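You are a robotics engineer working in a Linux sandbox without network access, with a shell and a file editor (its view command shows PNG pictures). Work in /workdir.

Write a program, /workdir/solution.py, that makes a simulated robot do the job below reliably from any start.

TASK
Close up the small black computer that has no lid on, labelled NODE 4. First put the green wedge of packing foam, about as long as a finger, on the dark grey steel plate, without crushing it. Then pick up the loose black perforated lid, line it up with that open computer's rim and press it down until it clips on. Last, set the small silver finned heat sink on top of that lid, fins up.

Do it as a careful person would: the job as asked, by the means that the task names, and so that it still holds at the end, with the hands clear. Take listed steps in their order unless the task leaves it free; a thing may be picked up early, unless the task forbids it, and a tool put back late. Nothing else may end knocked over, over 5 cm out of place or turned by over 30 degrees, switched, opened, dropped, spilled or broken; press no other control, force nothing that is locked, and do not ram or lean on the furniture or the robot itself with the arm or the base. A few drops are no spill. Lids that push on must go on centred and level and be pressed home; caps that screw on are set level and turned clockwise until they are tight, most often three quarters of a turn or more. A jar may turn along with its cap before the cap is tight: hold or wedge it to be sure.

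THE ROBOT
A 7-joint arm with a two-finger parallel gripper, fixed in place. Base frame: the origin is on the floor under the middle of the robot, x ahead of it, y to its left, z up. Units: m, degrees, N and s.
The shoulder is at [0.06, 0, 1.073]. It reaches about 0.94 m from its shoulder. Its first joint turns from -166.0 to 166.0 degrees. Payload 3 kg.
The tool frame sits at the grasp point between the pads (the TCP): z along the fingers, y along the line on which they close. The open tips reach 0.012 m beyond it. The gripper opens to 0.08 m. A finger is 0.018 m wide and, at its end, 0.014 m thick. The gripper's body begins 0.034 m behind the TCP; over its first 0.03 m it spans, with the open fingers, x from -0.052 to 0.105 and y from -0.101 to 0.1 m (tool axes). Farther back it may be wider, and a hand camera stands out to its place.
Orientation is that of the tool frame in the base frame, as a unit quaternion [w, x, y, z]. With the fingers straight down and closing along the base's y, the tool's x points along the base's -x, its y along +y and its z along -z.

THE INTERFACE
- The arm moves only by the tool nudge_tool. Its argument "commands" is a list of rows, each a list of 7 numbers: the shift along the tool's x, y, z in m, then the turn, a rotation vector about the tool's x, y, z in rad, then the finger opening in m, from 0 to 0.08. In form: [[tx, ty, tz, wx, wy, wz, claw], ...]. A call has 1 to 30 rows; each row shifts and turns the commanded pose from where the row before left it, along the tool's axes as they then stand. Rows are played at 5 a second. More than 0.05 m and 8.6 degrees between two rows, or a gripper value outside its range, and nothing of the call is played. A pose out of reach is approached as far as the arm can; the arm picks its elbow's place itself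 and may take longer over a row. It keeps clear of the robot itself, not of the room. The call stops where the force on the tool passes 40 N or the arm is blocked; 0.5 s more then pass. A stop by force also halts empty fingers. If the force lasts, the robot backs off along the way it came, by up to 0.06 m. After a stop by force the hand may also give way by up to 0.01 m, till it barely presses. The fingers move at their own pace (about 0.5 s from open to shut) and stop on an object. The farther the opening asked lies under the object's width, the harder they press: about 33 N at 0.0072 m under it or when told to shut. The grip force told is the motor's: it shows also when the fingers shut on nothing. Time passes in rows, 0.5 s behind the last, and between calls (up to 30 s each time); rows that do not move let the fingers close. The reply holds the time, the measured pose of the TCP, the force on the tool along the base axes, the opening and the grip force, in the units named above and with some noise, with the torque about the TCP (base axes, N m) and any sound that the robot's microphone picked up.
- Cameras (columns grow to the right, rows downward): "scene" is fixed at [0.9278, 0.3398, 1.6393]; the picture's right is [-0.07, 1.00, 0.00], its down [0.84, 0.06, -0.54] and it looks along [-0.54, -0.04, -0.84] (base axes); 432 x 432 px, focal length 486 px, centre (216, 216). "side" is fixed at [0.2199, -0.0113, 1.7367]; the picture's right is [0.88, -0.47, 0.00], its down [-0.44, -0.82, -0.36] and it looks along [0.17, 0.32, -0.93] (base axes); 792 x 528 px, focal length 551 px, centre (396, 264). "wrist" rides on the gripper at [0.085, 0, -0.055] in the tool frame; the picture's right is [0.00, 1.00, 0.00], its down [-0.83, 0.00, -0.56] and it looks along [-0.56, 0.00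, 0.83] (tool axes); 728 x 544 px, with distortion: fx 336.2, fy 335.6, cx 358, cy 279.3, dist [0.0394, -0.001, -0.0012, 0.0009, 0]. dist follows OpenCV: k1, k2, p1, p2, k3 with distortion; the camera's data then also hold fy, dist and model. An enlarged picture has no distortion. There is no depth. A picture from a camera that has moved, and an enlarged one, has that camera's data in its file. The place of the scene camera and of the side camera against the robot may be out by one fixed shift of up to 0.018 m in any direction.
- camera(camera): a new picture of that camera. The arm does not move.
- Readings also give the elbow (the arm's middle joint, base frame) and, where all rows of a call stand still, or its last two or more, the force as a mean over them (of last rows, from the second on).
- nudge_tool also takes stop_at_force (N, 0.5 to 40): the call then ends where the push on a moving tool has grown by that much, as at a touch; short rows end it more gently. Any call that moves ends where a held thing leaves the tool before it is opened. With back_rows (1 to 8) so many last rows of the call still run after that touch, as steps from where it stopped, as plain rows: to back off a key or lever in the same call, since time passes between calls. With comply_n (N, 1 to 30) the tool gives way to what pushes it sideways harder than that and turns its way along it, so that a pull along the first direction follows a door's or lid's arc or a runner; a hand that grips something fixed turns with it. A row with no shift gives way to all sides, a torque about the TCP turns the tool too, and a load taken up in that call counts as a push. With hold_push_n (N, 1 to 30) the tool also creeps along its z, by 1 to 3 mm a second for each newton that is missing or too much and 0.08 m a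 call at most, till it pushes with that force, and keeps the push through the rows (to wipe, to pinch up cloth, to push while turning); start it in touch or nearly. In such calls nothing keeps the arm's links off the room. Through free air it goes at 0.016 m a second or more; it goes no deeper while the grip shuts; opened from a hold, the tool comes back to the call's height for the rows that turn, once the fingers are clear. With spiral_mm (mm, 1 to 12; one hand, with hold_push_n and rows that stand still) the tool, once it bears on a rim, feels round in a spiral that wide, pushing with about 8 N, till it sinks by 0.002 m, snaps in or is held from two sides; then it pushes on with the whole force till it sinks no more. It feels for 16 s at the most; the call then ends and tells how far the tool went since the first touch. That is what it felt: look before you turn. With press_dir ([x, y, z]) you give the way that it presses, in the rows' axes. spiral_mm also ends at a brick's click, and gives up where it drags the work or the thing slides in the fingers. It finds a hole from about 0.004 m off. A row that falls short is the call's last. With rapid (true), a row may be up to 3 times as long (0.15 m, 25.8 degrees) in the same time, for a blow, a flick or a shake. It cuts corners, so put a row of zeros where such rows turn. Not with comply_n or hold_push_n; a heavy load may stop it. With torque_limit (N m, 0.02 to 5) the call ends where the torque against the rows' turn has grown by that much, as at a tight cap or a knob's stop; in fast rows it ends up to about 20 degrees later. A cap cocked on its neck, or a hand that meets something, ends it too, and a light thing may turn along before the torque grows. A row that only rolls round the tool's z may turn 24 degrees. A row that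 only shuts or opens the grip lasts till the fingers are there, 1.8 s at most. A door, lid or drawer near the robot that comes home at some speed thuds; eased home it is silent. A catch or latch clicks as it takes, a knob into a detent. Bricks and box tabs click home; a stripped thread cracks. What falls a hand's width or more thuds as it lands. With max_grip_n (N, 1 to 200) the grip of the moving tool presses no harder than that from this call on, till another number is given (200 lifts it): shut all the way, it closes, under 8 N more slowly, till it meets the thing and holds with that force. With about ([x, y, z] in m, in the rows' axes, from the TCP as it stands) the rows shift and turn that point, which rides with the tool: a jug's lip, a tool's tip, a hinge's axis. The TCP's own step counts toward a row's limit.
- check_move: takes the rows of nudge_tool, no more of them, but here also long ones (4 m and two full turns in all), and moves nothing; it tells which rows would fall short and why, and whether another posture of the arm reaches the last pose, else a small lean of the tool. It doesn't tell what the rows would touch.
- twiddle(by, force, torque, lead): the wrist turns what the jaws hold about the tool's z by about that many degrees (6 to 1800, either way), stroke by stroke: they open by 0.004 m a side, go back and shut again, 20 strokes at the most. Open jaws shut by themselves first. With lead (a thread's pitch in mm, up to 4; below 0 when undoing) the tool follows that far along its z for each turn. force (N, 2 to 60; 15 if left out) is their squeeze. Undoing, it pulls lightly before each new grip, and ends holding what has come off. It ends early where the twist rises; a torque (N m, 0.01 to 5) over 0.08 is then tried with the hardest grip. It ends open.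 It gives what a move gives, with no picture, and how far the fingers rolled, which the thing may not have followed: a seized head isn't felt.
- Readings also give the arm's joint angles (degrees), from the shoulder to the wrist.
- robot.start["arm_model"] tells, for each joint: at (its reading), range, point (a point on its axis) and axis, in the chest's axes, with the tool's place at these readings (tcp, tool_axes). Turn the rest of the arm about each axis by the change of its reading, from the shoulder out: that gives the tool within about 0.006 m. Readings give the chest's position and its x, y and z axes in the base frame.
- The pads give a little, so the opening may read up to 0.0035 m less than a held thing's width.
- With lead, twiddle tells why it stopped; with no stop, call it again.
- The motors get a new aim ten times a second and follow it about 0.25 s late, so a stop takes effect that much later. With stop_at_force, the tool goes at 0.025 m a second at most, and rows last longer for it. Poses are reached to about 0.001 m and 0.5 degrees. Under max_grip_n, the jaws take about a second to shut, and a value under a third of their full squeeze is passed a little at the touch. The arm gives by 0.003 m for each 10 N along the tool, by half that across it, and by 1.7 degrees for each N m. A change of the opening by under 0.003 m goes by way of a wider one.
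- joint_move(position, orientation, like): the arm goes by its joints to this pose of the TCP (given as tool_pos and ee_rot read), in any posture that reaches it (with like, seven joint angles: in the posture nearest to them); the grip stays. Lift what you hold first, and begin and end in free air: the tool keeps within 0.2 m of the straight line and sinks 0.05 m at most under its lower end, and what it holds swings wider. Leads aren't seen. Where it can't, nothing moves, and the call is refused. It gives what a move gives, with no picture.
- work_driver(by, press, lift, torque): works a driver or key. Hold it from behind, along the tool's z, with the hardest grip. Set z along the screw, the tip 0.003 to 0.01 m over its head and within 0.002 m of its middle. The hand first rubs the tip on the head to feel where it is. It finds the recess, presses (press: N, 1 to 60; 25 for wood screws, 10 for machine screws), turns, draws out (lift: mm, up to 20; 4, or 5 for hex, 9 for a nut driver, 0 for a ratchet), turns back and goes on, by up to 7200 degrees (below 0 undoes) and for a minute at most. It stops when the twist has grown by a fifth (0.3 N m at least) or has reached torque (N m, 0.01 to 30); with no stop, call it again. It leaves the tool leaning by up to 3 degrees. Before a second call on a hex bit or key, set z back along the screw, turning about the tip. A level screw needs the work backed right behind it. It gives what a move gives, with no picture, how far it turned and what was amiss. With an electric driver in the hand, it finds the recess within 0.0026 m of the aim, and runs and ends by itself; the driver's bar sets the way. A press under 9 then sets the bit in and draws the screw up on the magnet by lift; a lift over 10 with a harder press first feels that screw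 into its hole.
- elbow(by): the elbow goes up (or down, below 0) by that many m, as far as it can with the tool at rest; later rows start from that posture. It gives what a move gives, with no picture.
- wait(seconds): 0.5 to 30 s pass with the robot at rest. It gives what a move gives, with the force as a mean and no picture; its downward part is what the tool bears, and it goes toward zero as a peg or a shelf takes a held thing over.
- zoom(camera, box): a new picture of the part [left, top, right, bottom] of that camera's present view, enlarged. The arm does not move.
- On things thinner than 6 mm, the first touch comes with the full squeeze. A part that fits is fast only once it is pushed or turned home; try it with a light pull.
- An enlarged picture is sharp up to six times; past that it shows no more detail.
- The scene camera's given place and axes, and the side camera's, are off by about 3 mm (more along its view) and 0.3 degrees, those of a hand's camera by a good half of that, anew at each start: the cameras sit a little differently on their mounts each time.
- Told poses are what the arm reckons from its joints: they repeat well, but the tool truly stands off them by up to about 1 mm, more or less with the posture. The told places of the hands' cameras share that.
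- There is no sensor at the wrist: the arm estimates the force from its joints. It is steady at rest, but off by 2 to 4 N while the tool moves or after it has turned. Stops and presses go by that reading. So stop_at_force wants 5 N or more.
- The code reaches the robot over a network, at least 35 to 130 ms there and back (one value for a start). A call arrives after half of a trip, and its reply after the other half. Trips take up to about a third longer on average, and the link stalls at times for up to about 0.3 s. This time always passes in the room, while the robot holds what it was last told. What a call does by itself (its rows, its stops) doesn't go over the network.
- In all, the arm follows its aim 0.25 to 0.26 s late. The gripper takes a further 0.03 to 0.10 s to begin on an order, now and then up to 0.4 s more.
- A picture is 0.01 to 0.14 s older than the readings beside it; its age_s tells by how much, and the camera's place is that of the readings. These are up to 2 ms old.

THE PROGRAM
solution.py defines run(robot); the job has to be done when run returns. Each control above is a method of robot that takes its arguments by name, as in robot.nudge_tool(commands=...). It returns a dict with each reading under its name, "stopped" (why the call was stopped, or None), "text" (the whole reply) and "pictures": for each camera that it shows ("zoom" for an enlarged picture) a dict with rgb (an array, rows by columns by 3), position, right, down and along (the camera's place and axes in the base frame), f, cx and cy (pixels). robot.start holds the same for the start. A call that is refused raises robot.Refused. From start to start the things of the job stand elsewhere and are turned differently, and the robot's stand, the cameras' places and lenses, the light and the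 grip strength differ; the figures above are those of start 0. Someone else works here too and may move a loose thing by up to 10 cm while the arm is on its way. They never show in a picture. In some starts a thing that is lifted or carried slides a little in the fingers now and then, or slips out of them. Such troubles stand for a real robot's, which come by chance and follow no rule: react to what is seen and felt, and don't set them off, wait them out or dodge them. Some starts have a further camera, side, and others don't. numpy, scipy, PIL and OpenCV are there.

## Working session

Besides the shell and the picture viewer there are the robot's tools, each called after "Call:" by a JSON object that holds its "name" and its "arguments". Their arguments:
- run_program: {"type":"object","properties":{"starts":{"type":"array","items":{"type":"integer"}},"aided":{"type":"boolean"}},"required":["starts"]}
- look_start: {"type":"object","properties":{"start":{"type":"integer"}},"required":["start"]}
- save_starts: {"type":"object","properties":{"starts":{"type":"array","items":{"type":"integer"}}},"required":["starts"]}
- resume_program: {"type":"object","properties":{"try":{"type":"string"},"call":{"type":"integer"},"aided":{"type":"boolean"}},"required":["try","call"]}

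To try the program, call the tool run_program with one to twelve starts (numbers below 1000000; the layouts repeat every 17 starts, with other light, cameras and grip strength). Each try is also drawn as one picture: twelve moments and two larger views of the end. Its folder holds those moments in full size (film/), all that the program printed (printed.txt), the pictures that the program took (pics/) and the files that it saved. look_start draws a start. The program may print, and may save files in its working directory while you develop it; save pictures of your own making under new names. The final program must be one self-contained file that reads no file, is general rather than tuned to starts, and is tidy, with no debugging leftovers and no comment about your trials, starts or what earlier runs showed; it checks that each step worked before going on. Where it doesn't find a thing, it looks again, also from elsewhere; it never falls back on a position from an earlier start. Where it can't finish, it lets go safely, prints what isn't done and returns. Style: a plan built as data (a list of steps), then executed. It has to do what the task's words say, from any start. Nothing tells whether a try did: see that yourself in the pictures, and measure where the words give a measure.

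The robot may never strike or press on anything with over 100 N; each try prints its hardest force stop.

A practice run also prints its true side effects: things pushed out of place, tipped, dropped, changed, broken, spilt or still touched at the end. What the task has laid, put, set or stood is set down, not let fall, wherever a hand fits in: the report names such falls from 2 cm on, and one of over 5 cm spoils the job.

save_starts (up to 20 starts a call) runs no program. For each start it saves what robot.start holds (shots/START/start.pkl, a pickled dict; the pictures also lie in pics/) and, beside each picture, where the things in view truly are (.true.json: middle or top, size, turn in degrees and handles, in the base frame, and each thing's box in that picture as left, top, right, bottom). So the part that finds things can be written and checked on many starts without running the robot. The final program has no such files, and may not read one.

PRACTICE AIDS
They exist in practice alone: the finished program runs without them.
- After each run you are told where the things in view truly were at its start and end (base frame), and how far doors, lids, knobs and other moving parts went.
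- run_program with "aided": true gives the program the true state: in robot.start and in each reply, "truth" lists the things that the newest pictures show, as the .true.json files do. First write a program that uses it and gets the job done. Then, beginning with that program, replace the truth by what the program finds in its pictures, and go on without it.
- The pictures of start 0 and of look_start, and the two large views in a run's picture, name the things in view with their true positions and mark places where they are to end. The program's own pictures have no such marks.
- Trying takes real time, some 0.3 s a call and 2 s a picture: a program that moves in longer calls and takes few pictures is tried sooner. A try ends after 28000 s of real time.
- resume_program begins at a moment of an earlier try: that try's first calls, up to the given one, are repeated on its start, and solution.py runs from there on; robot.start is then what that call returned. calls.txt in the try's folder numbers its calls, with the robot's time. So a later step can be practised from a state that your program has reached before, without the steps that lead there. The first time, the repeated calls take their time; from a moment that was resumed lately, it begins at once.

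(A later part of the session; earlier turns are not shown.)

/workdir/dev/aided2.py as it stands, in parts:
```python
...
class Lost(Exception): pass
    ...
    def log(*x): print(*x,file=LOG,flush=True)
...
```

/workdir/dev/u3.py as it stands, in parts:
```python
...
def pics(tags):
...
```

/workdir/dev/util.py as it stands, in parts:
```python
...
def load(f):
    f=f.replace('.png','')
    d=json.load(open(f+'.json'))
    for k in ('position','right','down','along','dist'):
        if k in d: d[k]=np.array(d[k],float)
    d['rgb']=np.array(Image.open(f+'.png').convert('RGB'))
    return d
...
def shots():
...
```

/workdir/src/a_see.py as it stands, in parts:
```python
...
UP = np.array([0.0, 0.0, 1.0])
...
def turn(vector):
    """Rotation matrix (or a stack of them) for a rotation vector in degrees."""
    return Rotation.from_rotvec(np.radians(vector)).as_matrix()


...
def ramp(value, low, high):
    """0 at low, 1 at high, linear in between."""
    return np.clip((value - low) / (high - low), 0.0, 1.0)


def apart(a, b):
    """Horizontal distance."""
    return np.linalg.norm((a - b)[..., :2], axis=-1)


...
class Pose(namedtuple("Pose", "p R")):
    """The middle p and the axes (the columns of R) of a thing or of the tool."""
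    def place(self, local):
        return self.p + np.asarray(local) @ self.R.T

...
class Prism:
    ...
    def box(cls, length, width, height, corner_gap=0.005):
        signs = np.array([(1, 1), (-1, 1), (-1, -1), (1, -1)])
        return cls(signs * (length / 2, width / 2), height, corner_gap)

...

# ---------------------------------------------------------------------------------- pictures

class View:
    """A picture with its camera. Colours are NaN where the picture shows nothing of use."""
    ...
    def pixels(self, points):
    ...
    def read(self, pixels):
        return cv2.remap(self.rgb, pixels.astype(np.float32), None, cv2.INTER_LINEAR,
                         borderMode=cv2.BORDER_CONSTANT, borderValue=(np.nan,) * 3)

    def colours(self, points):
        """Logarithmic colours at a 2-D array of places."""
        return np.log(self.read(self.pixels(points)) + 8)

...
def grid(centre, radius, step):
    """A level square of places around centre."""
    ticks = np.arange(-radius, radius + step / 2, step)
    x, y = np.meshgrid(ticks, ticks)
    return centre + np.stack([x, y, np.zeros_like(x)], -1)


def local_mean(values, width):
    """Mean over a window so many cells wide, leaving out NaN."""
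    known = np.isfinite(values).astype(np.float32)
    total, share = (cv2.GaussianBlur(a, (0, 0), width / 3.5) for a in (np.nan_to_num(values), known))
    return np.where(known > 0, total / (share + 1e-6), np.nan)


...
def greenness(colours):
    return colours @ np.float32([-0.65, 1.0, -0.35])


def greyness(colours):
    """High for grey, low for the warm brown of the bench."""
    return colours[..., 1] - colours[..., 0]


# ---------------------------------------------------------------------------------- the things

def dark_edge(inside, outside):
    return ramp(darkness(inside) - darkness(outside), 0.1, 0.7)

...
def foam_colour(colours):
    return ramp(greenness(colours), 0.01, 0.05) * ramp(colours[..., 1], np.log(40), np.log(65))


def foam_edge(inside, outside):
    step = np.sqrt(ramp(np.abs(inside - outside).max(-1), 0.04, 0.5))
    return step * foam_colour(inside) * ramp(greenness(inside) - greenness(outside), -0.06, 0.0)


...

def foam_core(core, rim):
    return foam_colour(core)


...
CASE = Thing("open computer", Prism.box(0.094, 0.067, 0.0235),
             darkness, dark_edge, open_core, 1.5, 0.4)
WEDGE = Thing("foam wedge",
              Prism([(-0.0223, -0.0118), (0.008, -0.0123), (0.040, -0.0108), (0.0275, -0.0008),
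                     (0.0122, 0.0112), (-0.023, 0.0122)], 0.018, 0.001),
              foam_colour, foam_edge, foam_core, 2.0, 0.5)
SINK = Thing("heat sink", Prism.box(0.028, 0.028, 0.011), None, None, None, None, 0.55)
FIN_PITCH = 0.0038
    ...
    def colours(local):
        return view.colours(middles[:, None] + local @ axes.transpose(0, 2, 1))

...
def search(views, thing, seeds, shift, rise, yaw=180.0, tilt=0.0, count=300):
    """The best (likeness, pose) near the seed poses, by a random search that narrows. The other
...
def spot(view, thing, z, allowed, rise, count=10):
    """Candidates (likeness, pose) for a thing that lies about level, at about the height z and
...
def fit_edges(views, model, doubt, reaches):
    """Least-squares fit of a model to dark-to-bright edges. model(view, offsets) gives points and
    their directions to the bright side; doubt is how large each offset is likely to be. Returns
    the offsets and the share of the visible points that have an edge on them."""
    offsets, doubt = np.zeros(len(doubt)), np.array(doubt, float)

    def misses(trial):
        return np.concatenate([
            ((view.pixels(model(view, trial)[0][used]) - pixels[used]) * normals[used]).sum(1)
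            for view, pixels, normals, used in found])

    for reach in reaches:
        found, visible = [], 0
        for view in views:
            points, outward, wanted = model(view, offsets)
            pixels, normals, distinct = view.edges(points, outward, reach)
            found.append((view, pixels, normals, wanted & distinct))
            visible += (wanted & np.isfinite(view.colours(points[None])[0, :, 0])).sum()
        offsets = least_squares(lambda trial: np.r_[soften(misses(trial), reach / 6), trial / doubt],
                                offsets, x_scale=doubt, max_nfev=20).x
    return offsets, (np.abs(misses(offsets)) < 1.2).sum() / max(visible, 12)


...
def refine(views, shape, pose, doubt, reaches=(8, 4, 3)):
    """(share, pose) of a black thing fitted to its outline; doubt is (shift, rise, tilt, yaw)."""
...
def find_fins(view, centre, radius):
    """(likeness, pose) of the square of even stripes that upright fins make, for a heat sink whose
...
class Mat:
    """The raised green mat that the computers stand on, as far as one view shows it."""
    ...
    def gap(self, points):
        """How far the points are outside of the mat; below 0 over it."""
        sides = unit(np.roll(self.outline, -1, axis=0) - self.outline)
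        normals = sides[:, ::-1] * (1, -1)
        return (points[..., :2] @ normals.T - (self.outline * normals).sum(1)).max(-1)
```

View /workdir/pics/a.png

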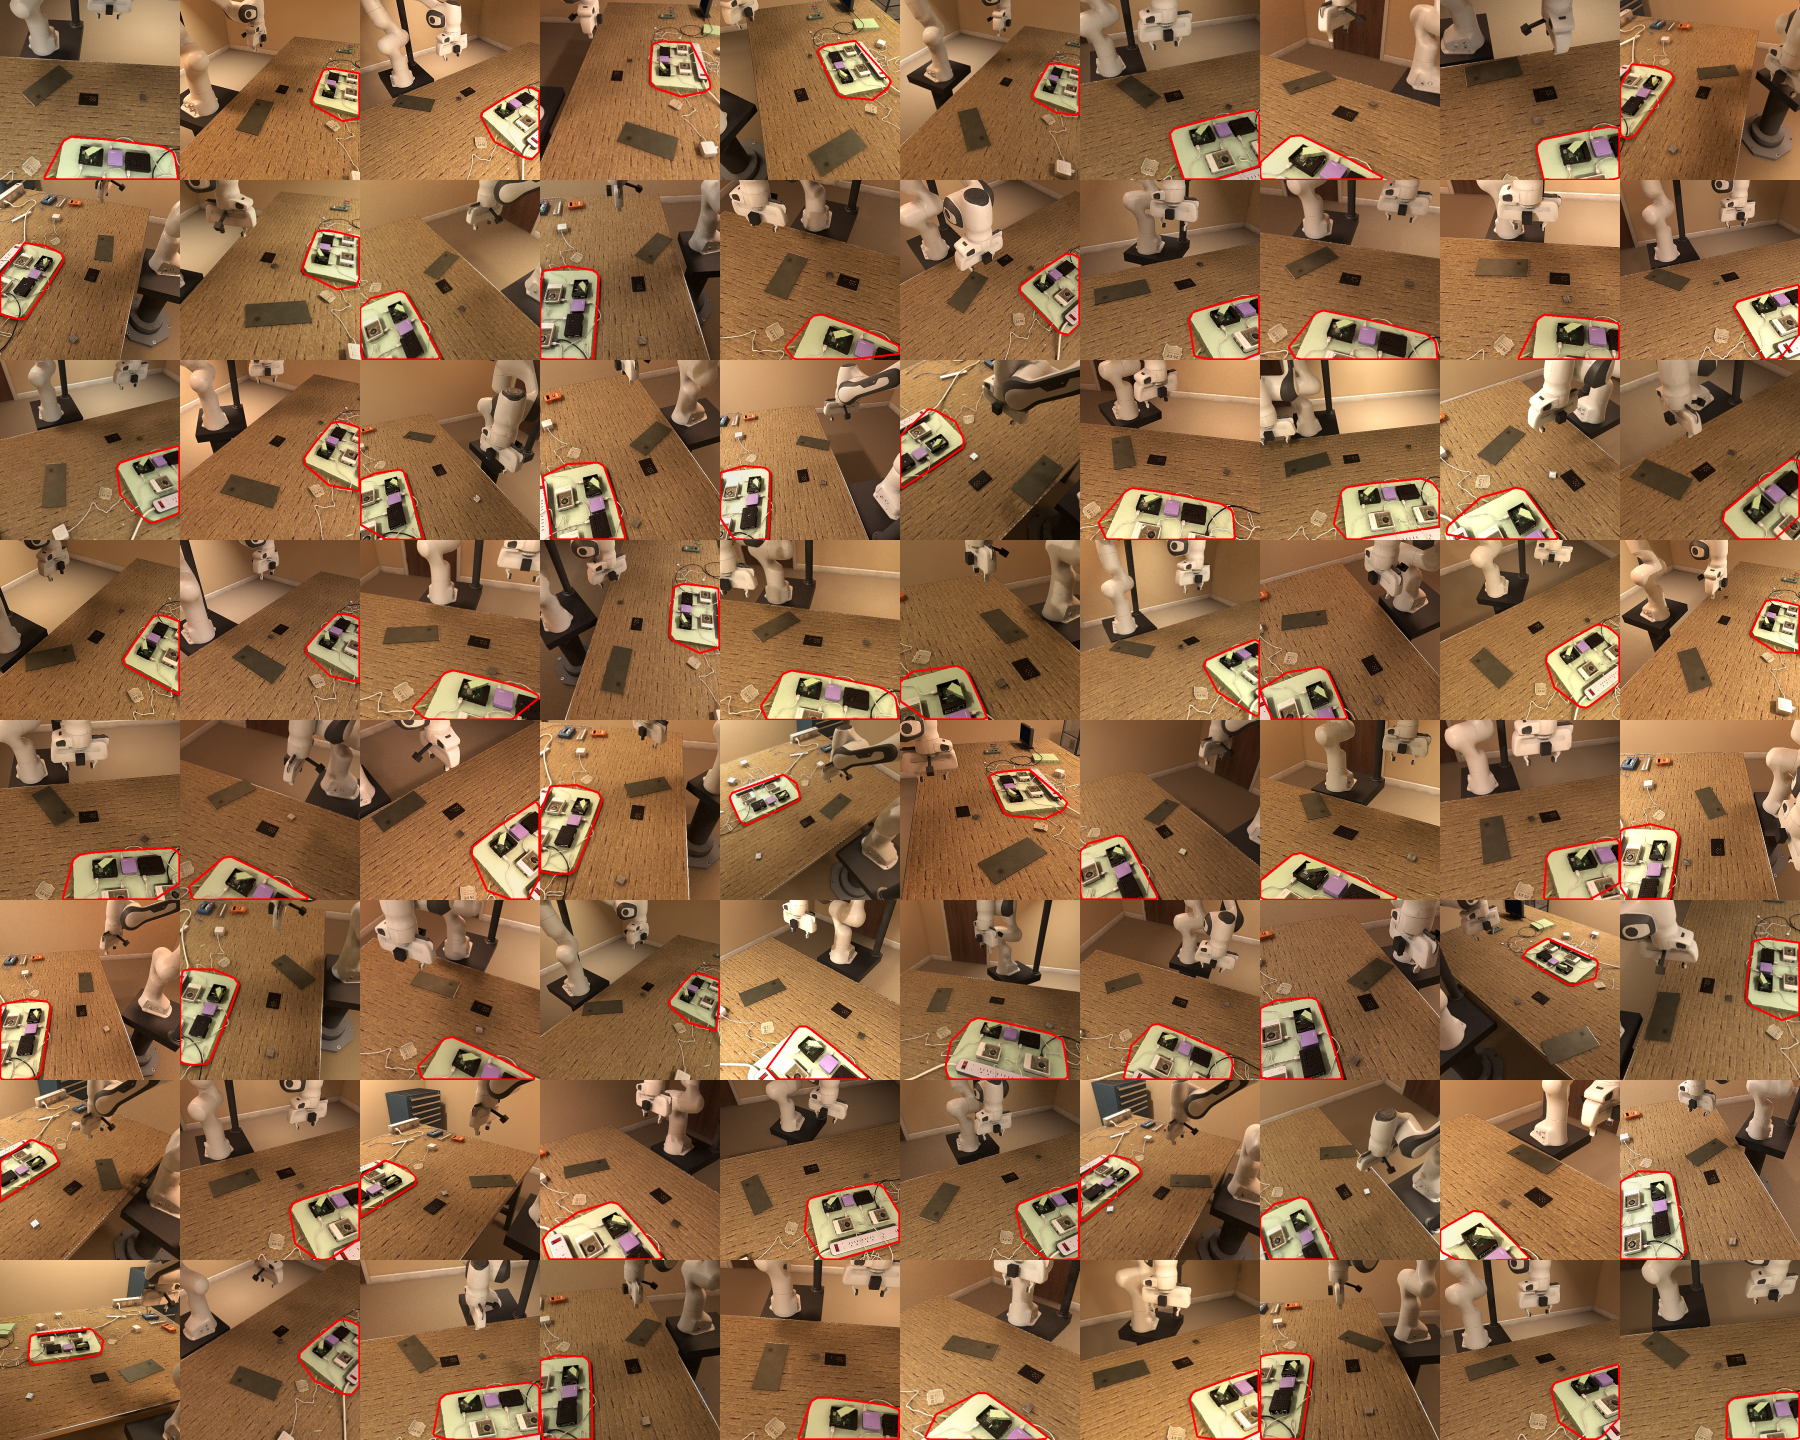

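```bash
cd /workdir && cat > dev/u4.py <<'EOF'
from u3 import *
from PIL import Image
tiles=[]
def draw(v,p,items,c=None):
    im=load(p['file'])['rgb'].copy()
    for th,q in items:
        V=q.place(th.shape.vertices); n=len(V)//2
        for W,col in ((V[:n],(255,0,0)),(V[n:],(0,128,255))): cv2.polylines(im,[np.round(v.pixels(W)*8).astype(np.int32)],True,col,1,cv2.LINE_AA,3)
    if c is None: return cv2.resize(im,(480,360))
    u,w=v.pixels(c); return cv2.getRectSubPix(im,(320,300),(u,w))
if __name__=='__main__':
  for s,p,v,tool,S in pics(('sinkzoom','H')):
    sc,q=find_fins(v,S['H'][:3],0.15)
    if sc<0.68 or apart(q.p,S['H'][:3])>(0.004 if p['tag']=='H' else 0.03): print(s,p['tag'],sc,(q.p-S['H'][:3])*1000); tiles.append(draw(v,p,[(SINK,q)]))
  tiles+=[tiles[0]*0]*(-len(tiles)%4)
  Image.fromarray(np.vstack([np.hstack(tiles[i:i+4]) for i in range(0,len(tiles),4)])).save('/workdir/pics/a.png')
  tiles=[]; prev=[]
  for s,p,v,tool,S in pics(('W',)):
    if S['W'][2]<0.8: continue
    prev.append(v)
    if len(prev)<2: continue
    t=time.time(); C=S['C']
    sc,c=search(prev[:1],CASE,[Pose(C[:3]+[0.015,-0.012,0.008],np.eye(3))],0.02,0.01)
    sh,c2=refine(prev,CASE.shape,c,(0.005,0.005,0.01,3))
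    ws,w=search(prev[:1],WEDGE,[Pose(c2.p+UP*0.02,np.eye(3))],0.02,0.004,tilt=8,count=600)
    ws2,w2=search(prev,WEDGE,[w],0.004,0.004,10,tilt=8)
    print(s,'%.2f %.2f'%(sc,sh),(c.p-C[:3])*1000,(c2.p-C[:3])*1000,'%.1f'%((c2.yaw-C[3]+90)%180-90),'W %.2f %.2f'%(ws,ws2),(w.p-S['W'][:3])@turn(UP*w2.yaw)*1000,(w2.p-S['W'][:3])@turn(UP*w2.yaw)*1000,'%.0f %.0f t%.1f'%((w2.yaw-S['W'][3])%360,w2.tilt,time.time()-t))
    tiles.append(draw(v,p,[(CASE,c2),(WEDGE,w2)],c2.p+UP*0.02)); prev=[]
  Image.fromarray(np.vstack([np.hstack(tiles[i:i+6]) for i in range(0,len(tiles),6)])).save('/workdir/pics/b.png')
EOF
python3 dev/u4.py
```

```text
11 H 0.64176935 [-55.86  50.9    0.  ]
11 H 0.5998641 [-54.05  50.9    0.  ]
14 H 0.74475604 [-4.29  2.95  0.  ]
14 H 0.70620984 [ 1.14 -4.29  0.  ]
18 sinkzoom 0.6223831 [-10.62   4.76   0.  ]
6 H 0.676325 [6.57 1.14 0.  ]
8 sinkzoom 0.44671506 [-35.95 -41.38   0.  ]
10 0.54 0.67 [-1.14 -0.6   0.49] [-0.24 -0.02 -0.33] 0.3 W 0.91 0.81 [ 3.61  4.48 -4.03] [ 1.28  3.92 -0.52] 212 9 t0.5
11 0.58 0.48 [-1.9  -0.22  1.02] [-1.13 -0.14  0.21] 1.1 W 0.77 0.76 [ 0.01  3.88 -1.31] [-4.3   5.53 -0.46] 212 5 t0.6
12 0.74 0.58 [ 4.13  0.86 -4.13] [ 3.64 -0.19 -3.02] 0.3 W 0.94 0.91 [-4.17  7.78 -1.29] [-3.47  7.71  0.06] 213 11 t0.6
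13 0.54 0.74 [ 0.39 -1.29 -0.49] [ 0.92 -0.36 -1.12] 0.3 W 0.89 0.81 [ 1.17  3.72 -3.01] [ 0.17  3.53 -2.38] 212 5 t0.5
14 0.56 0.73 [-0.66  0.47 -0.4 ] [ 0.21  0.09 -0.27] 0.3 W 0.90 0.88 [ 2.21  4.37 -1.26] [ 2.58  4.   -0.95] 212 5 t0.5
15 0.56 0.68 [ 0.64 -0.03 -0.84] [ 0.27 -0.01 -0.74] 0.5 W 0.89 0.83 [ 2.01  3.29 -2.11] [0.66 3.25 0.2 ] 213 9 t0.5
16 0.52 0.66 [-0.52 -0.26 -2.48] [-0.33 -0.29 -1.56] 0.4 W 0.88 0.81 [ 2.84  4.19 -4.23] [ 1.39  3.81 -1.43] 213 10 t0.5
17 0.51 0.70 [ 1.09  1.24 -1.44] [ 1.13  0.68 -0.71] 0.4 W 0.91 0.83 [-1.22  2.35  2.21] [-2.44  2.99  2.61] 212 10 t0.5
18 0.52 0.69 [ 1.14  1.6  -0.96] [0.87 0.73 0.11] 0.5 W 0.89 0.79 [ 2.93  3.   -2.51] [1.35 2.73 0.3 ] 213 8 t0.6
5 0.54 0.65 [-0.21 -1.06  0.48] [ 0.49 -0.2  -0.8 ] 0.4 W 0.79 0.75 [ 1.19  4.24 -1.86] [ 1.42  4.09 -1.8 ] 212 3 t0.6
6 0.57 0.35 [ 1.5  -1.81  0.76] [ 1.09 -0.13  0.15] 0.3 W 0.88 0.79 [-2.95  2.72  2.39] [-1.49  3.12  0.56] 211 11 t0.6
8 0.54 0.55 [-0.09 -1.2  -1.56] [-0.01 -0.95 -0.09] 0.4 W 0.85 0.82 [ 1.22  3.72 -1.84] [-0.    3.3   1.11] 212 8 t0.6
```

View /workdir/pics/a.png

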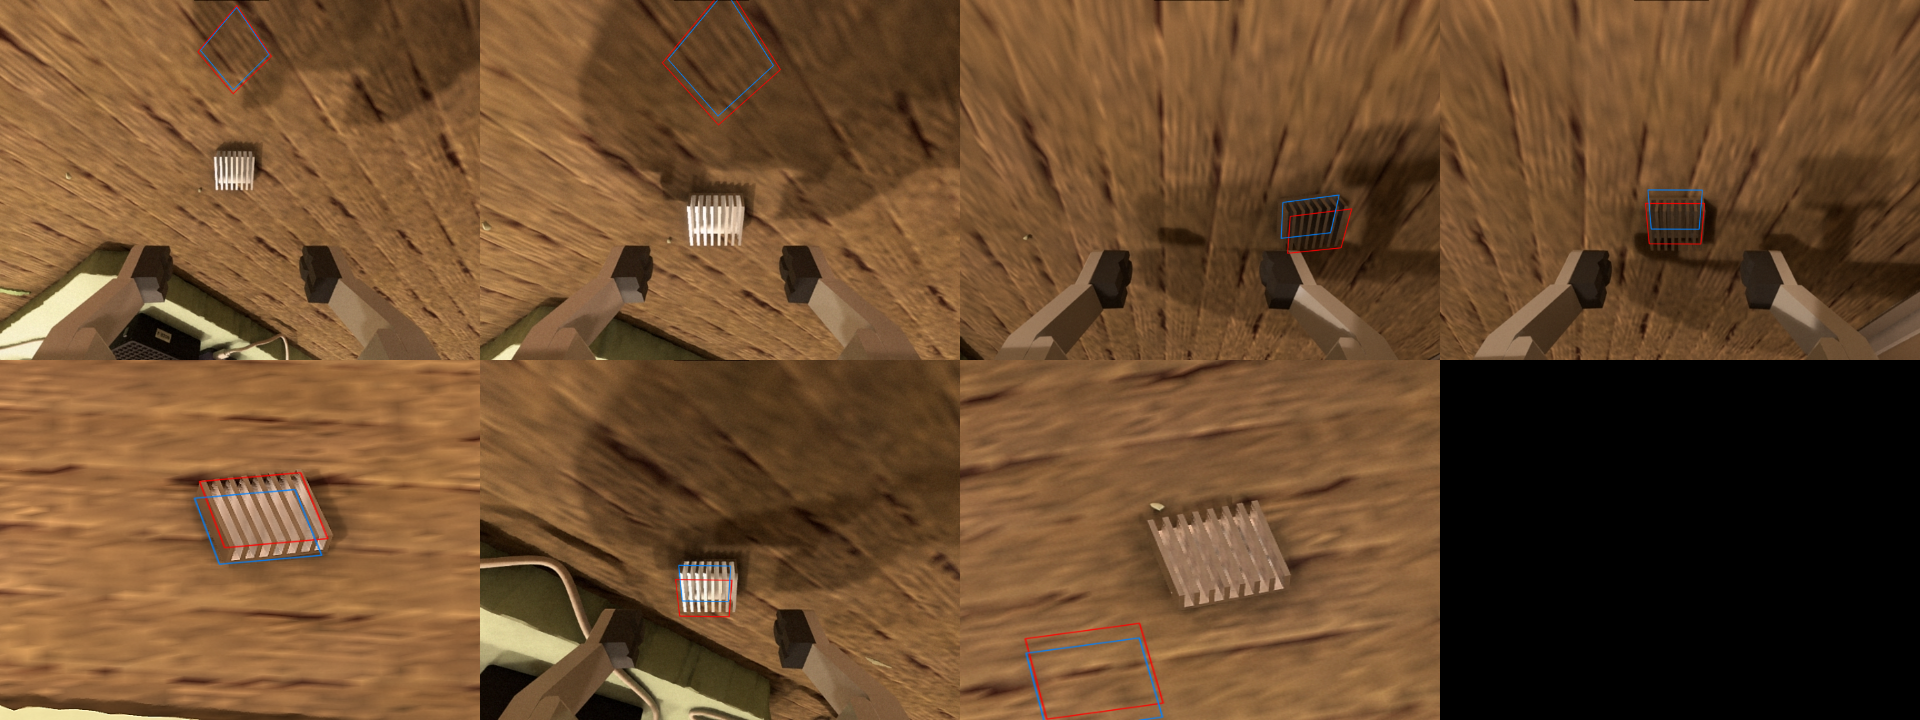

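View /workdir/pics/b.png

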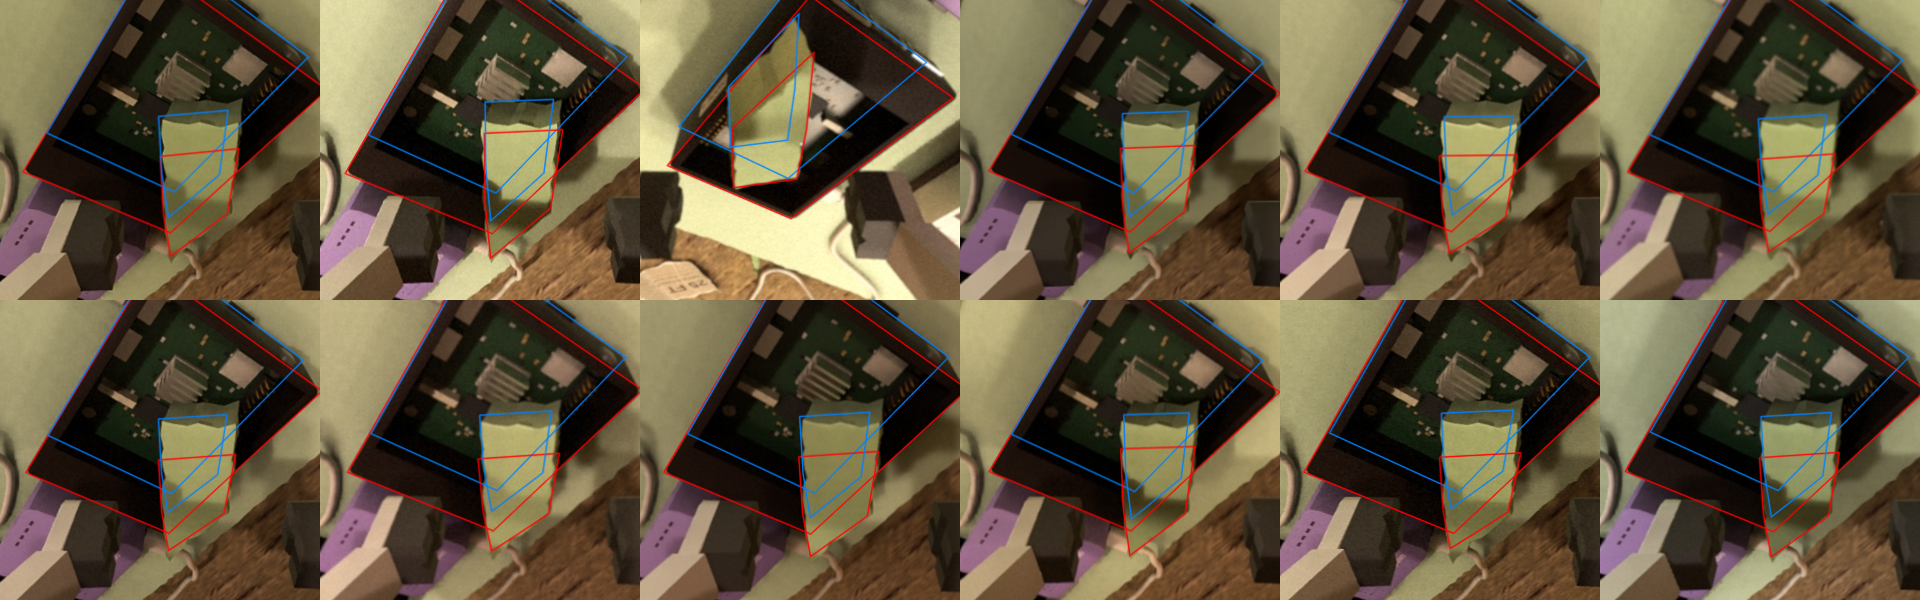

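```bash
cd /workdir && python3 - <<'EOF'
s=open('src/a_see.py').read()
s=s.replace('''    step = np.sqrt(ramp(np.abs(inside - outside).max(-1), 0.04, 0.5))
    return step * foam_colour(inside) * ramp(greenness(inside) - greenness(outside), -0.06, 0.0)
''','''    return np.sqrt(ramp(np.abs(inside - outside).max(-1), 0.04, 0.5)) * foam_colour(inside)


def silver_edge(inside, outside):
    return ramp(coolness(inside) - coolness(outside), 0.03, 0.2)
''')
s=s.replace('''    return colours[..., 1] - colours[..., 0]
''','''    return colours[..., 1] - colours[..., 0]


def coolness(colours):
    """High for bare metal, low for the bench."""
    return colours[..., 2] - colours[..., 0]
''')
s=s.replace('''Prism.box(0.028, 0.028, 0.011), None, None, None, None, 0.55)''','''Prism.box(0.028, 0.028, 0.011, 0.002),
             coolness, silver_edge, silver_core, 2.0, 0.55)''')
s=s.replace('''def foam_core(''','''def silver_core(core, rim):
    return ramp(coolness(core) - coolness(rim), -0.25, -0.1)


def foam_core(''')
s=s.replace("< 1.2).sum()","< 1.8).sum()")
open('src/a_see.py','w').write(s)
EOF
cat > dev/u5.py <<'EOF'
from u4 import *
from util import shots
ws=lambda p:(np.abs(apart(p,np.array([.06,0,0]))-0.55)<0.35)&(p[...,0]>-0.1)
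R=[]
for s,p,v,tool,S in pics(('sinkzoom','H','end')):
    H=S['H'][:3]
    sc,q=search([v],SINK,[Pose(H+[0.003,0.003,0],turn(UP*S['H'][3]))],0.01 if p['tag']=='sinkzoom' else 0.004,0,2)
    c=coolness(v.colours(grid(q.p+UP*0.004,0.012,0.001))); allc=coolness(np.log(v.rgb+8)); w=local_mean(allc,30)
    print(s,p['tag'],'%.2f'%sc,((q.p-H)*1000)[:2],'sink %.2f'%np.nanmean(c),'pic',np.nanpercentile(w,[5,15,50,85]))
R=[]
for s,d,T,seen in shots():
    v=View(d['pictures']['scene']); mat=Mat(v,Pose(T['C'][:3],turn(UP*T['C'][3]))); t=time.time()
    c=spot(v,SINK,0.7855,lambda p:ws(p)&(mat.gap(p)>0.012),0,12)
    e=[np.linalg.norm(v.pixels(p.p)-v.pixels(T['H'][:3]))<12 for _,p in c]
    R.append([s,e.index(True) if any(e) else -1,c[e.index(True)][0] if any(e) else 0,c[0][0],time.time()-t,np.median(coolness(np.log(v.rgb+8)))])
R=np.array(R); print(np.percentile(R,[0,10,50,90,100],axis=0)); print(R[R[:,1]!=0])
EOF
python3 dev/u4.py | tail -12 & python3 dev/u5.py; wait
```

```text
10 0.54 0.69 [-1.14 -0.6   0.49] [-0.24 -0.02 -0.33] 0.3 W 0.96 0.92 [-3.48  5.12  1.65] [-2.3   5.79 -1.46] 212 7 t0.6
11 0.58 0.58 [-1.9  -0.22  1.02] [-1.13 -0.14  0.21] 1.1 W 0.93 0.91 [-3.66  3.83 -0.65] [-3.64  5.07 -0.19] 212 5 t0.7
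12 0.74 0.67 [ 4.13  0.86 -4.13] [ 3.64 -0.19 -3.02] 0.3 W 0.99 0.99 [-2.4   7.63  1.02] [-4.12  7.68 -0.36] 213 11 t0.5
13 0.54 0.75 [ 0.39 -1.29 -0.49] [ 0.92 -0.36 -1.12] 0.3 W 0.94 0.92 [-3.9   5.4  -1.19] [-3.71  5.46 -1.84] 213 13 t0.7
14 0.56 0.77 [-0.66  0.47 -0.4 ] [ 0.21  0.09 -0.27] 0.3 W 0.97 0.94 [ 2.33  4.07 -1.23] [-3.97  5.93  0.46] 212 6 t0.8
15 0.56 0.70 [ 0.64 -0.03 -0.84] [ 0.27 -0.01 -0.74] 0.5 W 0.96 0.93 [ 2.63  3.92 -3.87] [-3.53  5.39 -1.09] 212 9 t0.6
16 0.52 0.70 [-0.52 -0.26 -2.48] [-0.33 -0.29 -1.56] 0.4 W 0.95 0.92 [-3.24  6.1  -2.  ] [-3.67  6.03 -1.34] 213 6 t0.5
17 0.51 0.72 [ 1.09  1.24 -1.44] [ 1.13  0.68 -0.71] 0.4 W 0.95 0.92 [-3.88  3.62  0.79] [-4.35  4.45  0.17] 212 6 t0.6
18 0.52 0.70 [ 1.14  1.6  -0.96] [0.87 0.73 0.11] 0.5 W 0.96 0.91 [-3.12  3.9   0.19] [-2.7   4.12 -0.36] 213 3 t0.5
5 0.54 0.69 [-0.21 -1.06  0.48] [ 0.49 -0.2  -0.8 ] 0.4 W 0.87 0.86 [-3.31  5.94 -2.12] [-1.41  5.49 -3.37] 213 12 t0.5
6 0.57 0.41 [ 1.5  -1.81  0.76] [ 1.09 -0.13  0.15] 0.3 W 0.96 0.92 [-6.06  3.57  0.88] [-6.09  4.46  2.09] 212 6 t0.6
8 0.54 0.64 [-0.09 -1.2  -1.56] [-0.01 -0.95 -0.09] 0.4 W 0.93 0.91 [-1.55  4.32 -2.84] [-2.12  4.21 -2.1 ] 212 5 t0.6
10 sinkzoom 0.81 [-5.17 -1.34] sink -0.41 pic [-0.83 -0.82 -0.8  -0.78]
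10 H 0.85 [0.52 0.82] sink -0.58 pic [-0.95 -0.92 -0.88 -0.85]
10 H 0.90 [-1.74  0.81] sink -0.64 pic [-0.94 -0.92 -0.89 -0.86]
10 end 0.46 [-8.2  -4.66] sink -0.54 pic [-0.91 -0.87 -0.55 -0.38]
11 sinkzoom 0.56 [-6.36 13.81] sink -0.53 pic [-0.8  -0.78 -0.75 -0.7 ]
11 H 0.98 [ 0.36 -0.4 ] sink -0.28 pic [-0.89 -0.85 -0.8  -0.76]
11 H 0.95 [ 1.07 -1.57] sink -0.27 pic [-0.91 -0.89 -0.83 -0.77]
11 end 0.52 [5.94 6.77] sink -0.54 pic [-0.87 -0.81 -0.47 -0.24]
12 sinkzoom 0.77 [  3.78 -10.17] sink -0.51 pic [-0.83 -0.82 -0.79 -0.76]
12 H 0.91 [-0.59  1.92] sink -0.19 pic [-0.86 -0.84 -0.81 -0.79]
12 H 0.89 [-0.54 -0.79] sink -0.14 pic [-0.88 -0.86 -0.83 -0.8 ]
12 end 0.47 [-5.47 -0.36] sink -0.53 pic [-0.83 -0.8  -0.47 -0.29]
13 sinkzoom 0.88 [-10.73  -1.81] sink -0.48 pic [-0.74 -0.73 -0.71 -0.68]
13 H 0.54 [-0.73 -2.71] sink -0.58 pic [-0.86 -0.84 -0.81 -0.78]
13 H 0.73 [0.43 0.71] sink -0.63 pic [-0.88 -0.85 -0.82 -0.79]
13 end 0.37 [-3.5   6.39] sink -0.59 pic [-0.85 -0.81 -0.49 -0.3 ]
14 sinkzoom 0.74 [-4.96  7.38] sink -0.59 pic [-0.89 -0.88 -0.85 -0.82]
14 H 0.68 [-0.34  0.77] sink -0.60 pic [-0.89 -0.85 -0.82 -0.79]
14 H 0.64 [-2.44  1.41] sink -0.68 pic [-0.96 -0.86 -0.82 -0.8 ]
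14 H 0.66 [-0.53  0.48] sink -0.57 pic [-0.88 -0.86 -0.83 -0.79]
14 H 0.79 [-0.48  1.16] sink -0.71 pic [-0.95 -0.87 -0.83 -0.8 ]
14 end 0.50 [-7.8  -4.14] sink -0.56 pic [-0.86 -0.83 -0.53 -0.35]
15 sinkzoom 0.55 [7.35 5.87] sink -0.57 pic [-0.83 -0.82 -0.79 -0.61]
16 sinkzoom 0.52 [-15.81 -13.46] sink -0.59 pic [-0.81 -0.8  -0.78 -0.72]
16 H 0.77 [-0.07 -0.15] sink -0.39 pic [-0.88 -0.85 -0.83 -0.81]
16 H 0.76 [-0.05  1.9 ] sink -0.27 pic [-0.98 -0.93 -0.85 -0.83]
16 end 0.41 [-4.78  2.63] sink -0.58 pic [-0.84 -0.82 -0.51 -0.34]
17 sinkzoom 0.71 [4.76 7.2 ] sink -0.57 pic [-0.85 -0.83 -0.82 -0.79]
17 H 0.65 [0.17 0.16] sink -0.63 pic [-0.89 -0.86 -0.83 -0.81]
17 H 0.74 [0.45 1.36] sink -0.68 pic [-0.91 -0.88 -0.84 -0.81]
17 end 0.52 [ 1.17 -0.16] sink -0.55 pic [-0.85 -0.83 -0.52 -0.35]
18 sinkzoom 0.70 [-11.24   6.01] sink -0.49 pic [-0.87 -0.85 -0.82 -0.8 ]
18 H 0.70 [0.49 1.98] sink -0.63 pic [-0.93 -0.9  -0.86 -0.63]
18 H 0.70 [-0.01  2.23] sink -0.66 pic [-1.03 -0.91 -0.86 -0.82]
18 end 0.47 [1.11 6.32] sink -0.56 pic [-0.89 -0.87 -0.53 -0.36]
5 sinkzoom 0.53 [ 10.94 -17.51] sink -0.83 pic [-0.93 -0.9  -0.86 -0.83]
5 H 0.67 [-0.09  1.22] sink -0.68 pic [-0.99 -0.96 -0.9  -0.85]
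5 H 0.71 [0.06 1.36] sink -0.79 pic [-1.09 -1.   -0.92 -0.89]
5 end 0.45 [-4.16  5.96] sink -0.65 pic [-0.92 -0.89 -0.54 -0.38]
6 sinkzoom 0.65 [ 0.55 13.55] sink -0.53 pic [-0.77 -0.75 -0.71 -0.41]
6 H 0.98 [1.13 0.61] sink -0.30 pic [-0.92 -0.88 -0.81 -0.49]
6 H 0.93 [1.84 0.97] sink -0.30 pic [-0.97 -0.92 -0.85 -0.78]
6 end 0.55 [-6.72  1.53] sink -0.53 pic [-0.87 -0.84 -0.53 -0.35]
8 sinkzoom 0.88 [ 4.06 -5.86] sink -0.48 pic [-0.79 -0.78 -0.76 -0.73]
8 H 0.60 [ 1.52 -0.41] sink -0.48 pic [-0.79 -0.75 -0.71 -0.65]
8 H 0.54 [ 1.48 -0.24] sink -0.58 pic [-0.79 -0.76 -0.71 -0.68]
8 end 0.43 [5.76 3.63] sink -0.45 pic [-0.81 -0.72 -0.37 -0.21]
[[     0.       -1.        0.        0.52      0.63     -0.86]
 [     7.9      -1.        0.        0.7       0.66     -0.8 ]
 [    39.5       0.        0.79      0.89      0.74     -0.73]
 [700071.1       0.        1.        1.        0.88     -0.67]
 [700079.        7.        1.        1.        1.01     -0.58]]
[[     1.       -1.        0.        0.73      0.77     -0.86]
 [     2.       -1.        0.        0.84      0.81     -0.74]
 [     3.       -1.        0.        0.84      0.88     -0.77]
 [     4.       -1.        0.        0.94      0.71     -0.74]
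 [     5.       -1.        0.        0.7       0.76     -0.79]
 [     6.       -1.        0.        0.69      0.75     -0.63]
 [     7.       -1.        0.        0.94      1.01     -0.78]
 [    11.       -1.        0.        0.84      0.78     -0.73]
 [    12.       -1.        0.        0.99      0.67     -0.72]
 [    15.       -1.        0.        0.73      0.69     -0.72]
 [    16.       -1.        0.        0.52      0.69     -0.7 ]
 [    20.       -1.        0.        0.87      0.79     -0.66]
 [    21.        7.        0.5       0.72      0.71     -0.78]
 [    23.       -1.        0.        0.8       0.7      -0.73]
 [    27.       -1.        0.        0.75      0.73     -0.59]
 [    30.       -1.        0.        0.72      0.73     -0.79]
 [    33.       -1.        0.        0.93      0.81     -0.7 ]
 [    35.       -1.        0.        0.82      0.78     -0.82]
 [    38.       -1.        0.        0.77      0.9      -0.75]
 [    39.       -1.        0.        0.77      0.81     -0.76]
 [    40.        2.        0.65      0.7       0.74     -0.68]
 [    42.        3.        0.67      0.81      0.96     -0.78]
 [    45.        2.        0.68      0.78      0.88     -0.86]
 [    48.        4.        0.45      0.7       0.65     -0.7 ]
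 [    54.       -1.        0.        0.77      0.67     -0.68]
 [700068.       -1.        0.        0.96      0.76     -0.79]
 [700071.        2.        0.69      0.94      0.81     -0.76]
 [700073.       -1.        0.        0.83      0.68     -0.74]
 [700076.       -1.        0.        0.56      0.67     -0.8 ]
 [700077.       -1.        0.        0.89      0.74     -0.75]
 [700078.       -1.        0.        0.61      0.84     -0.71]]
```

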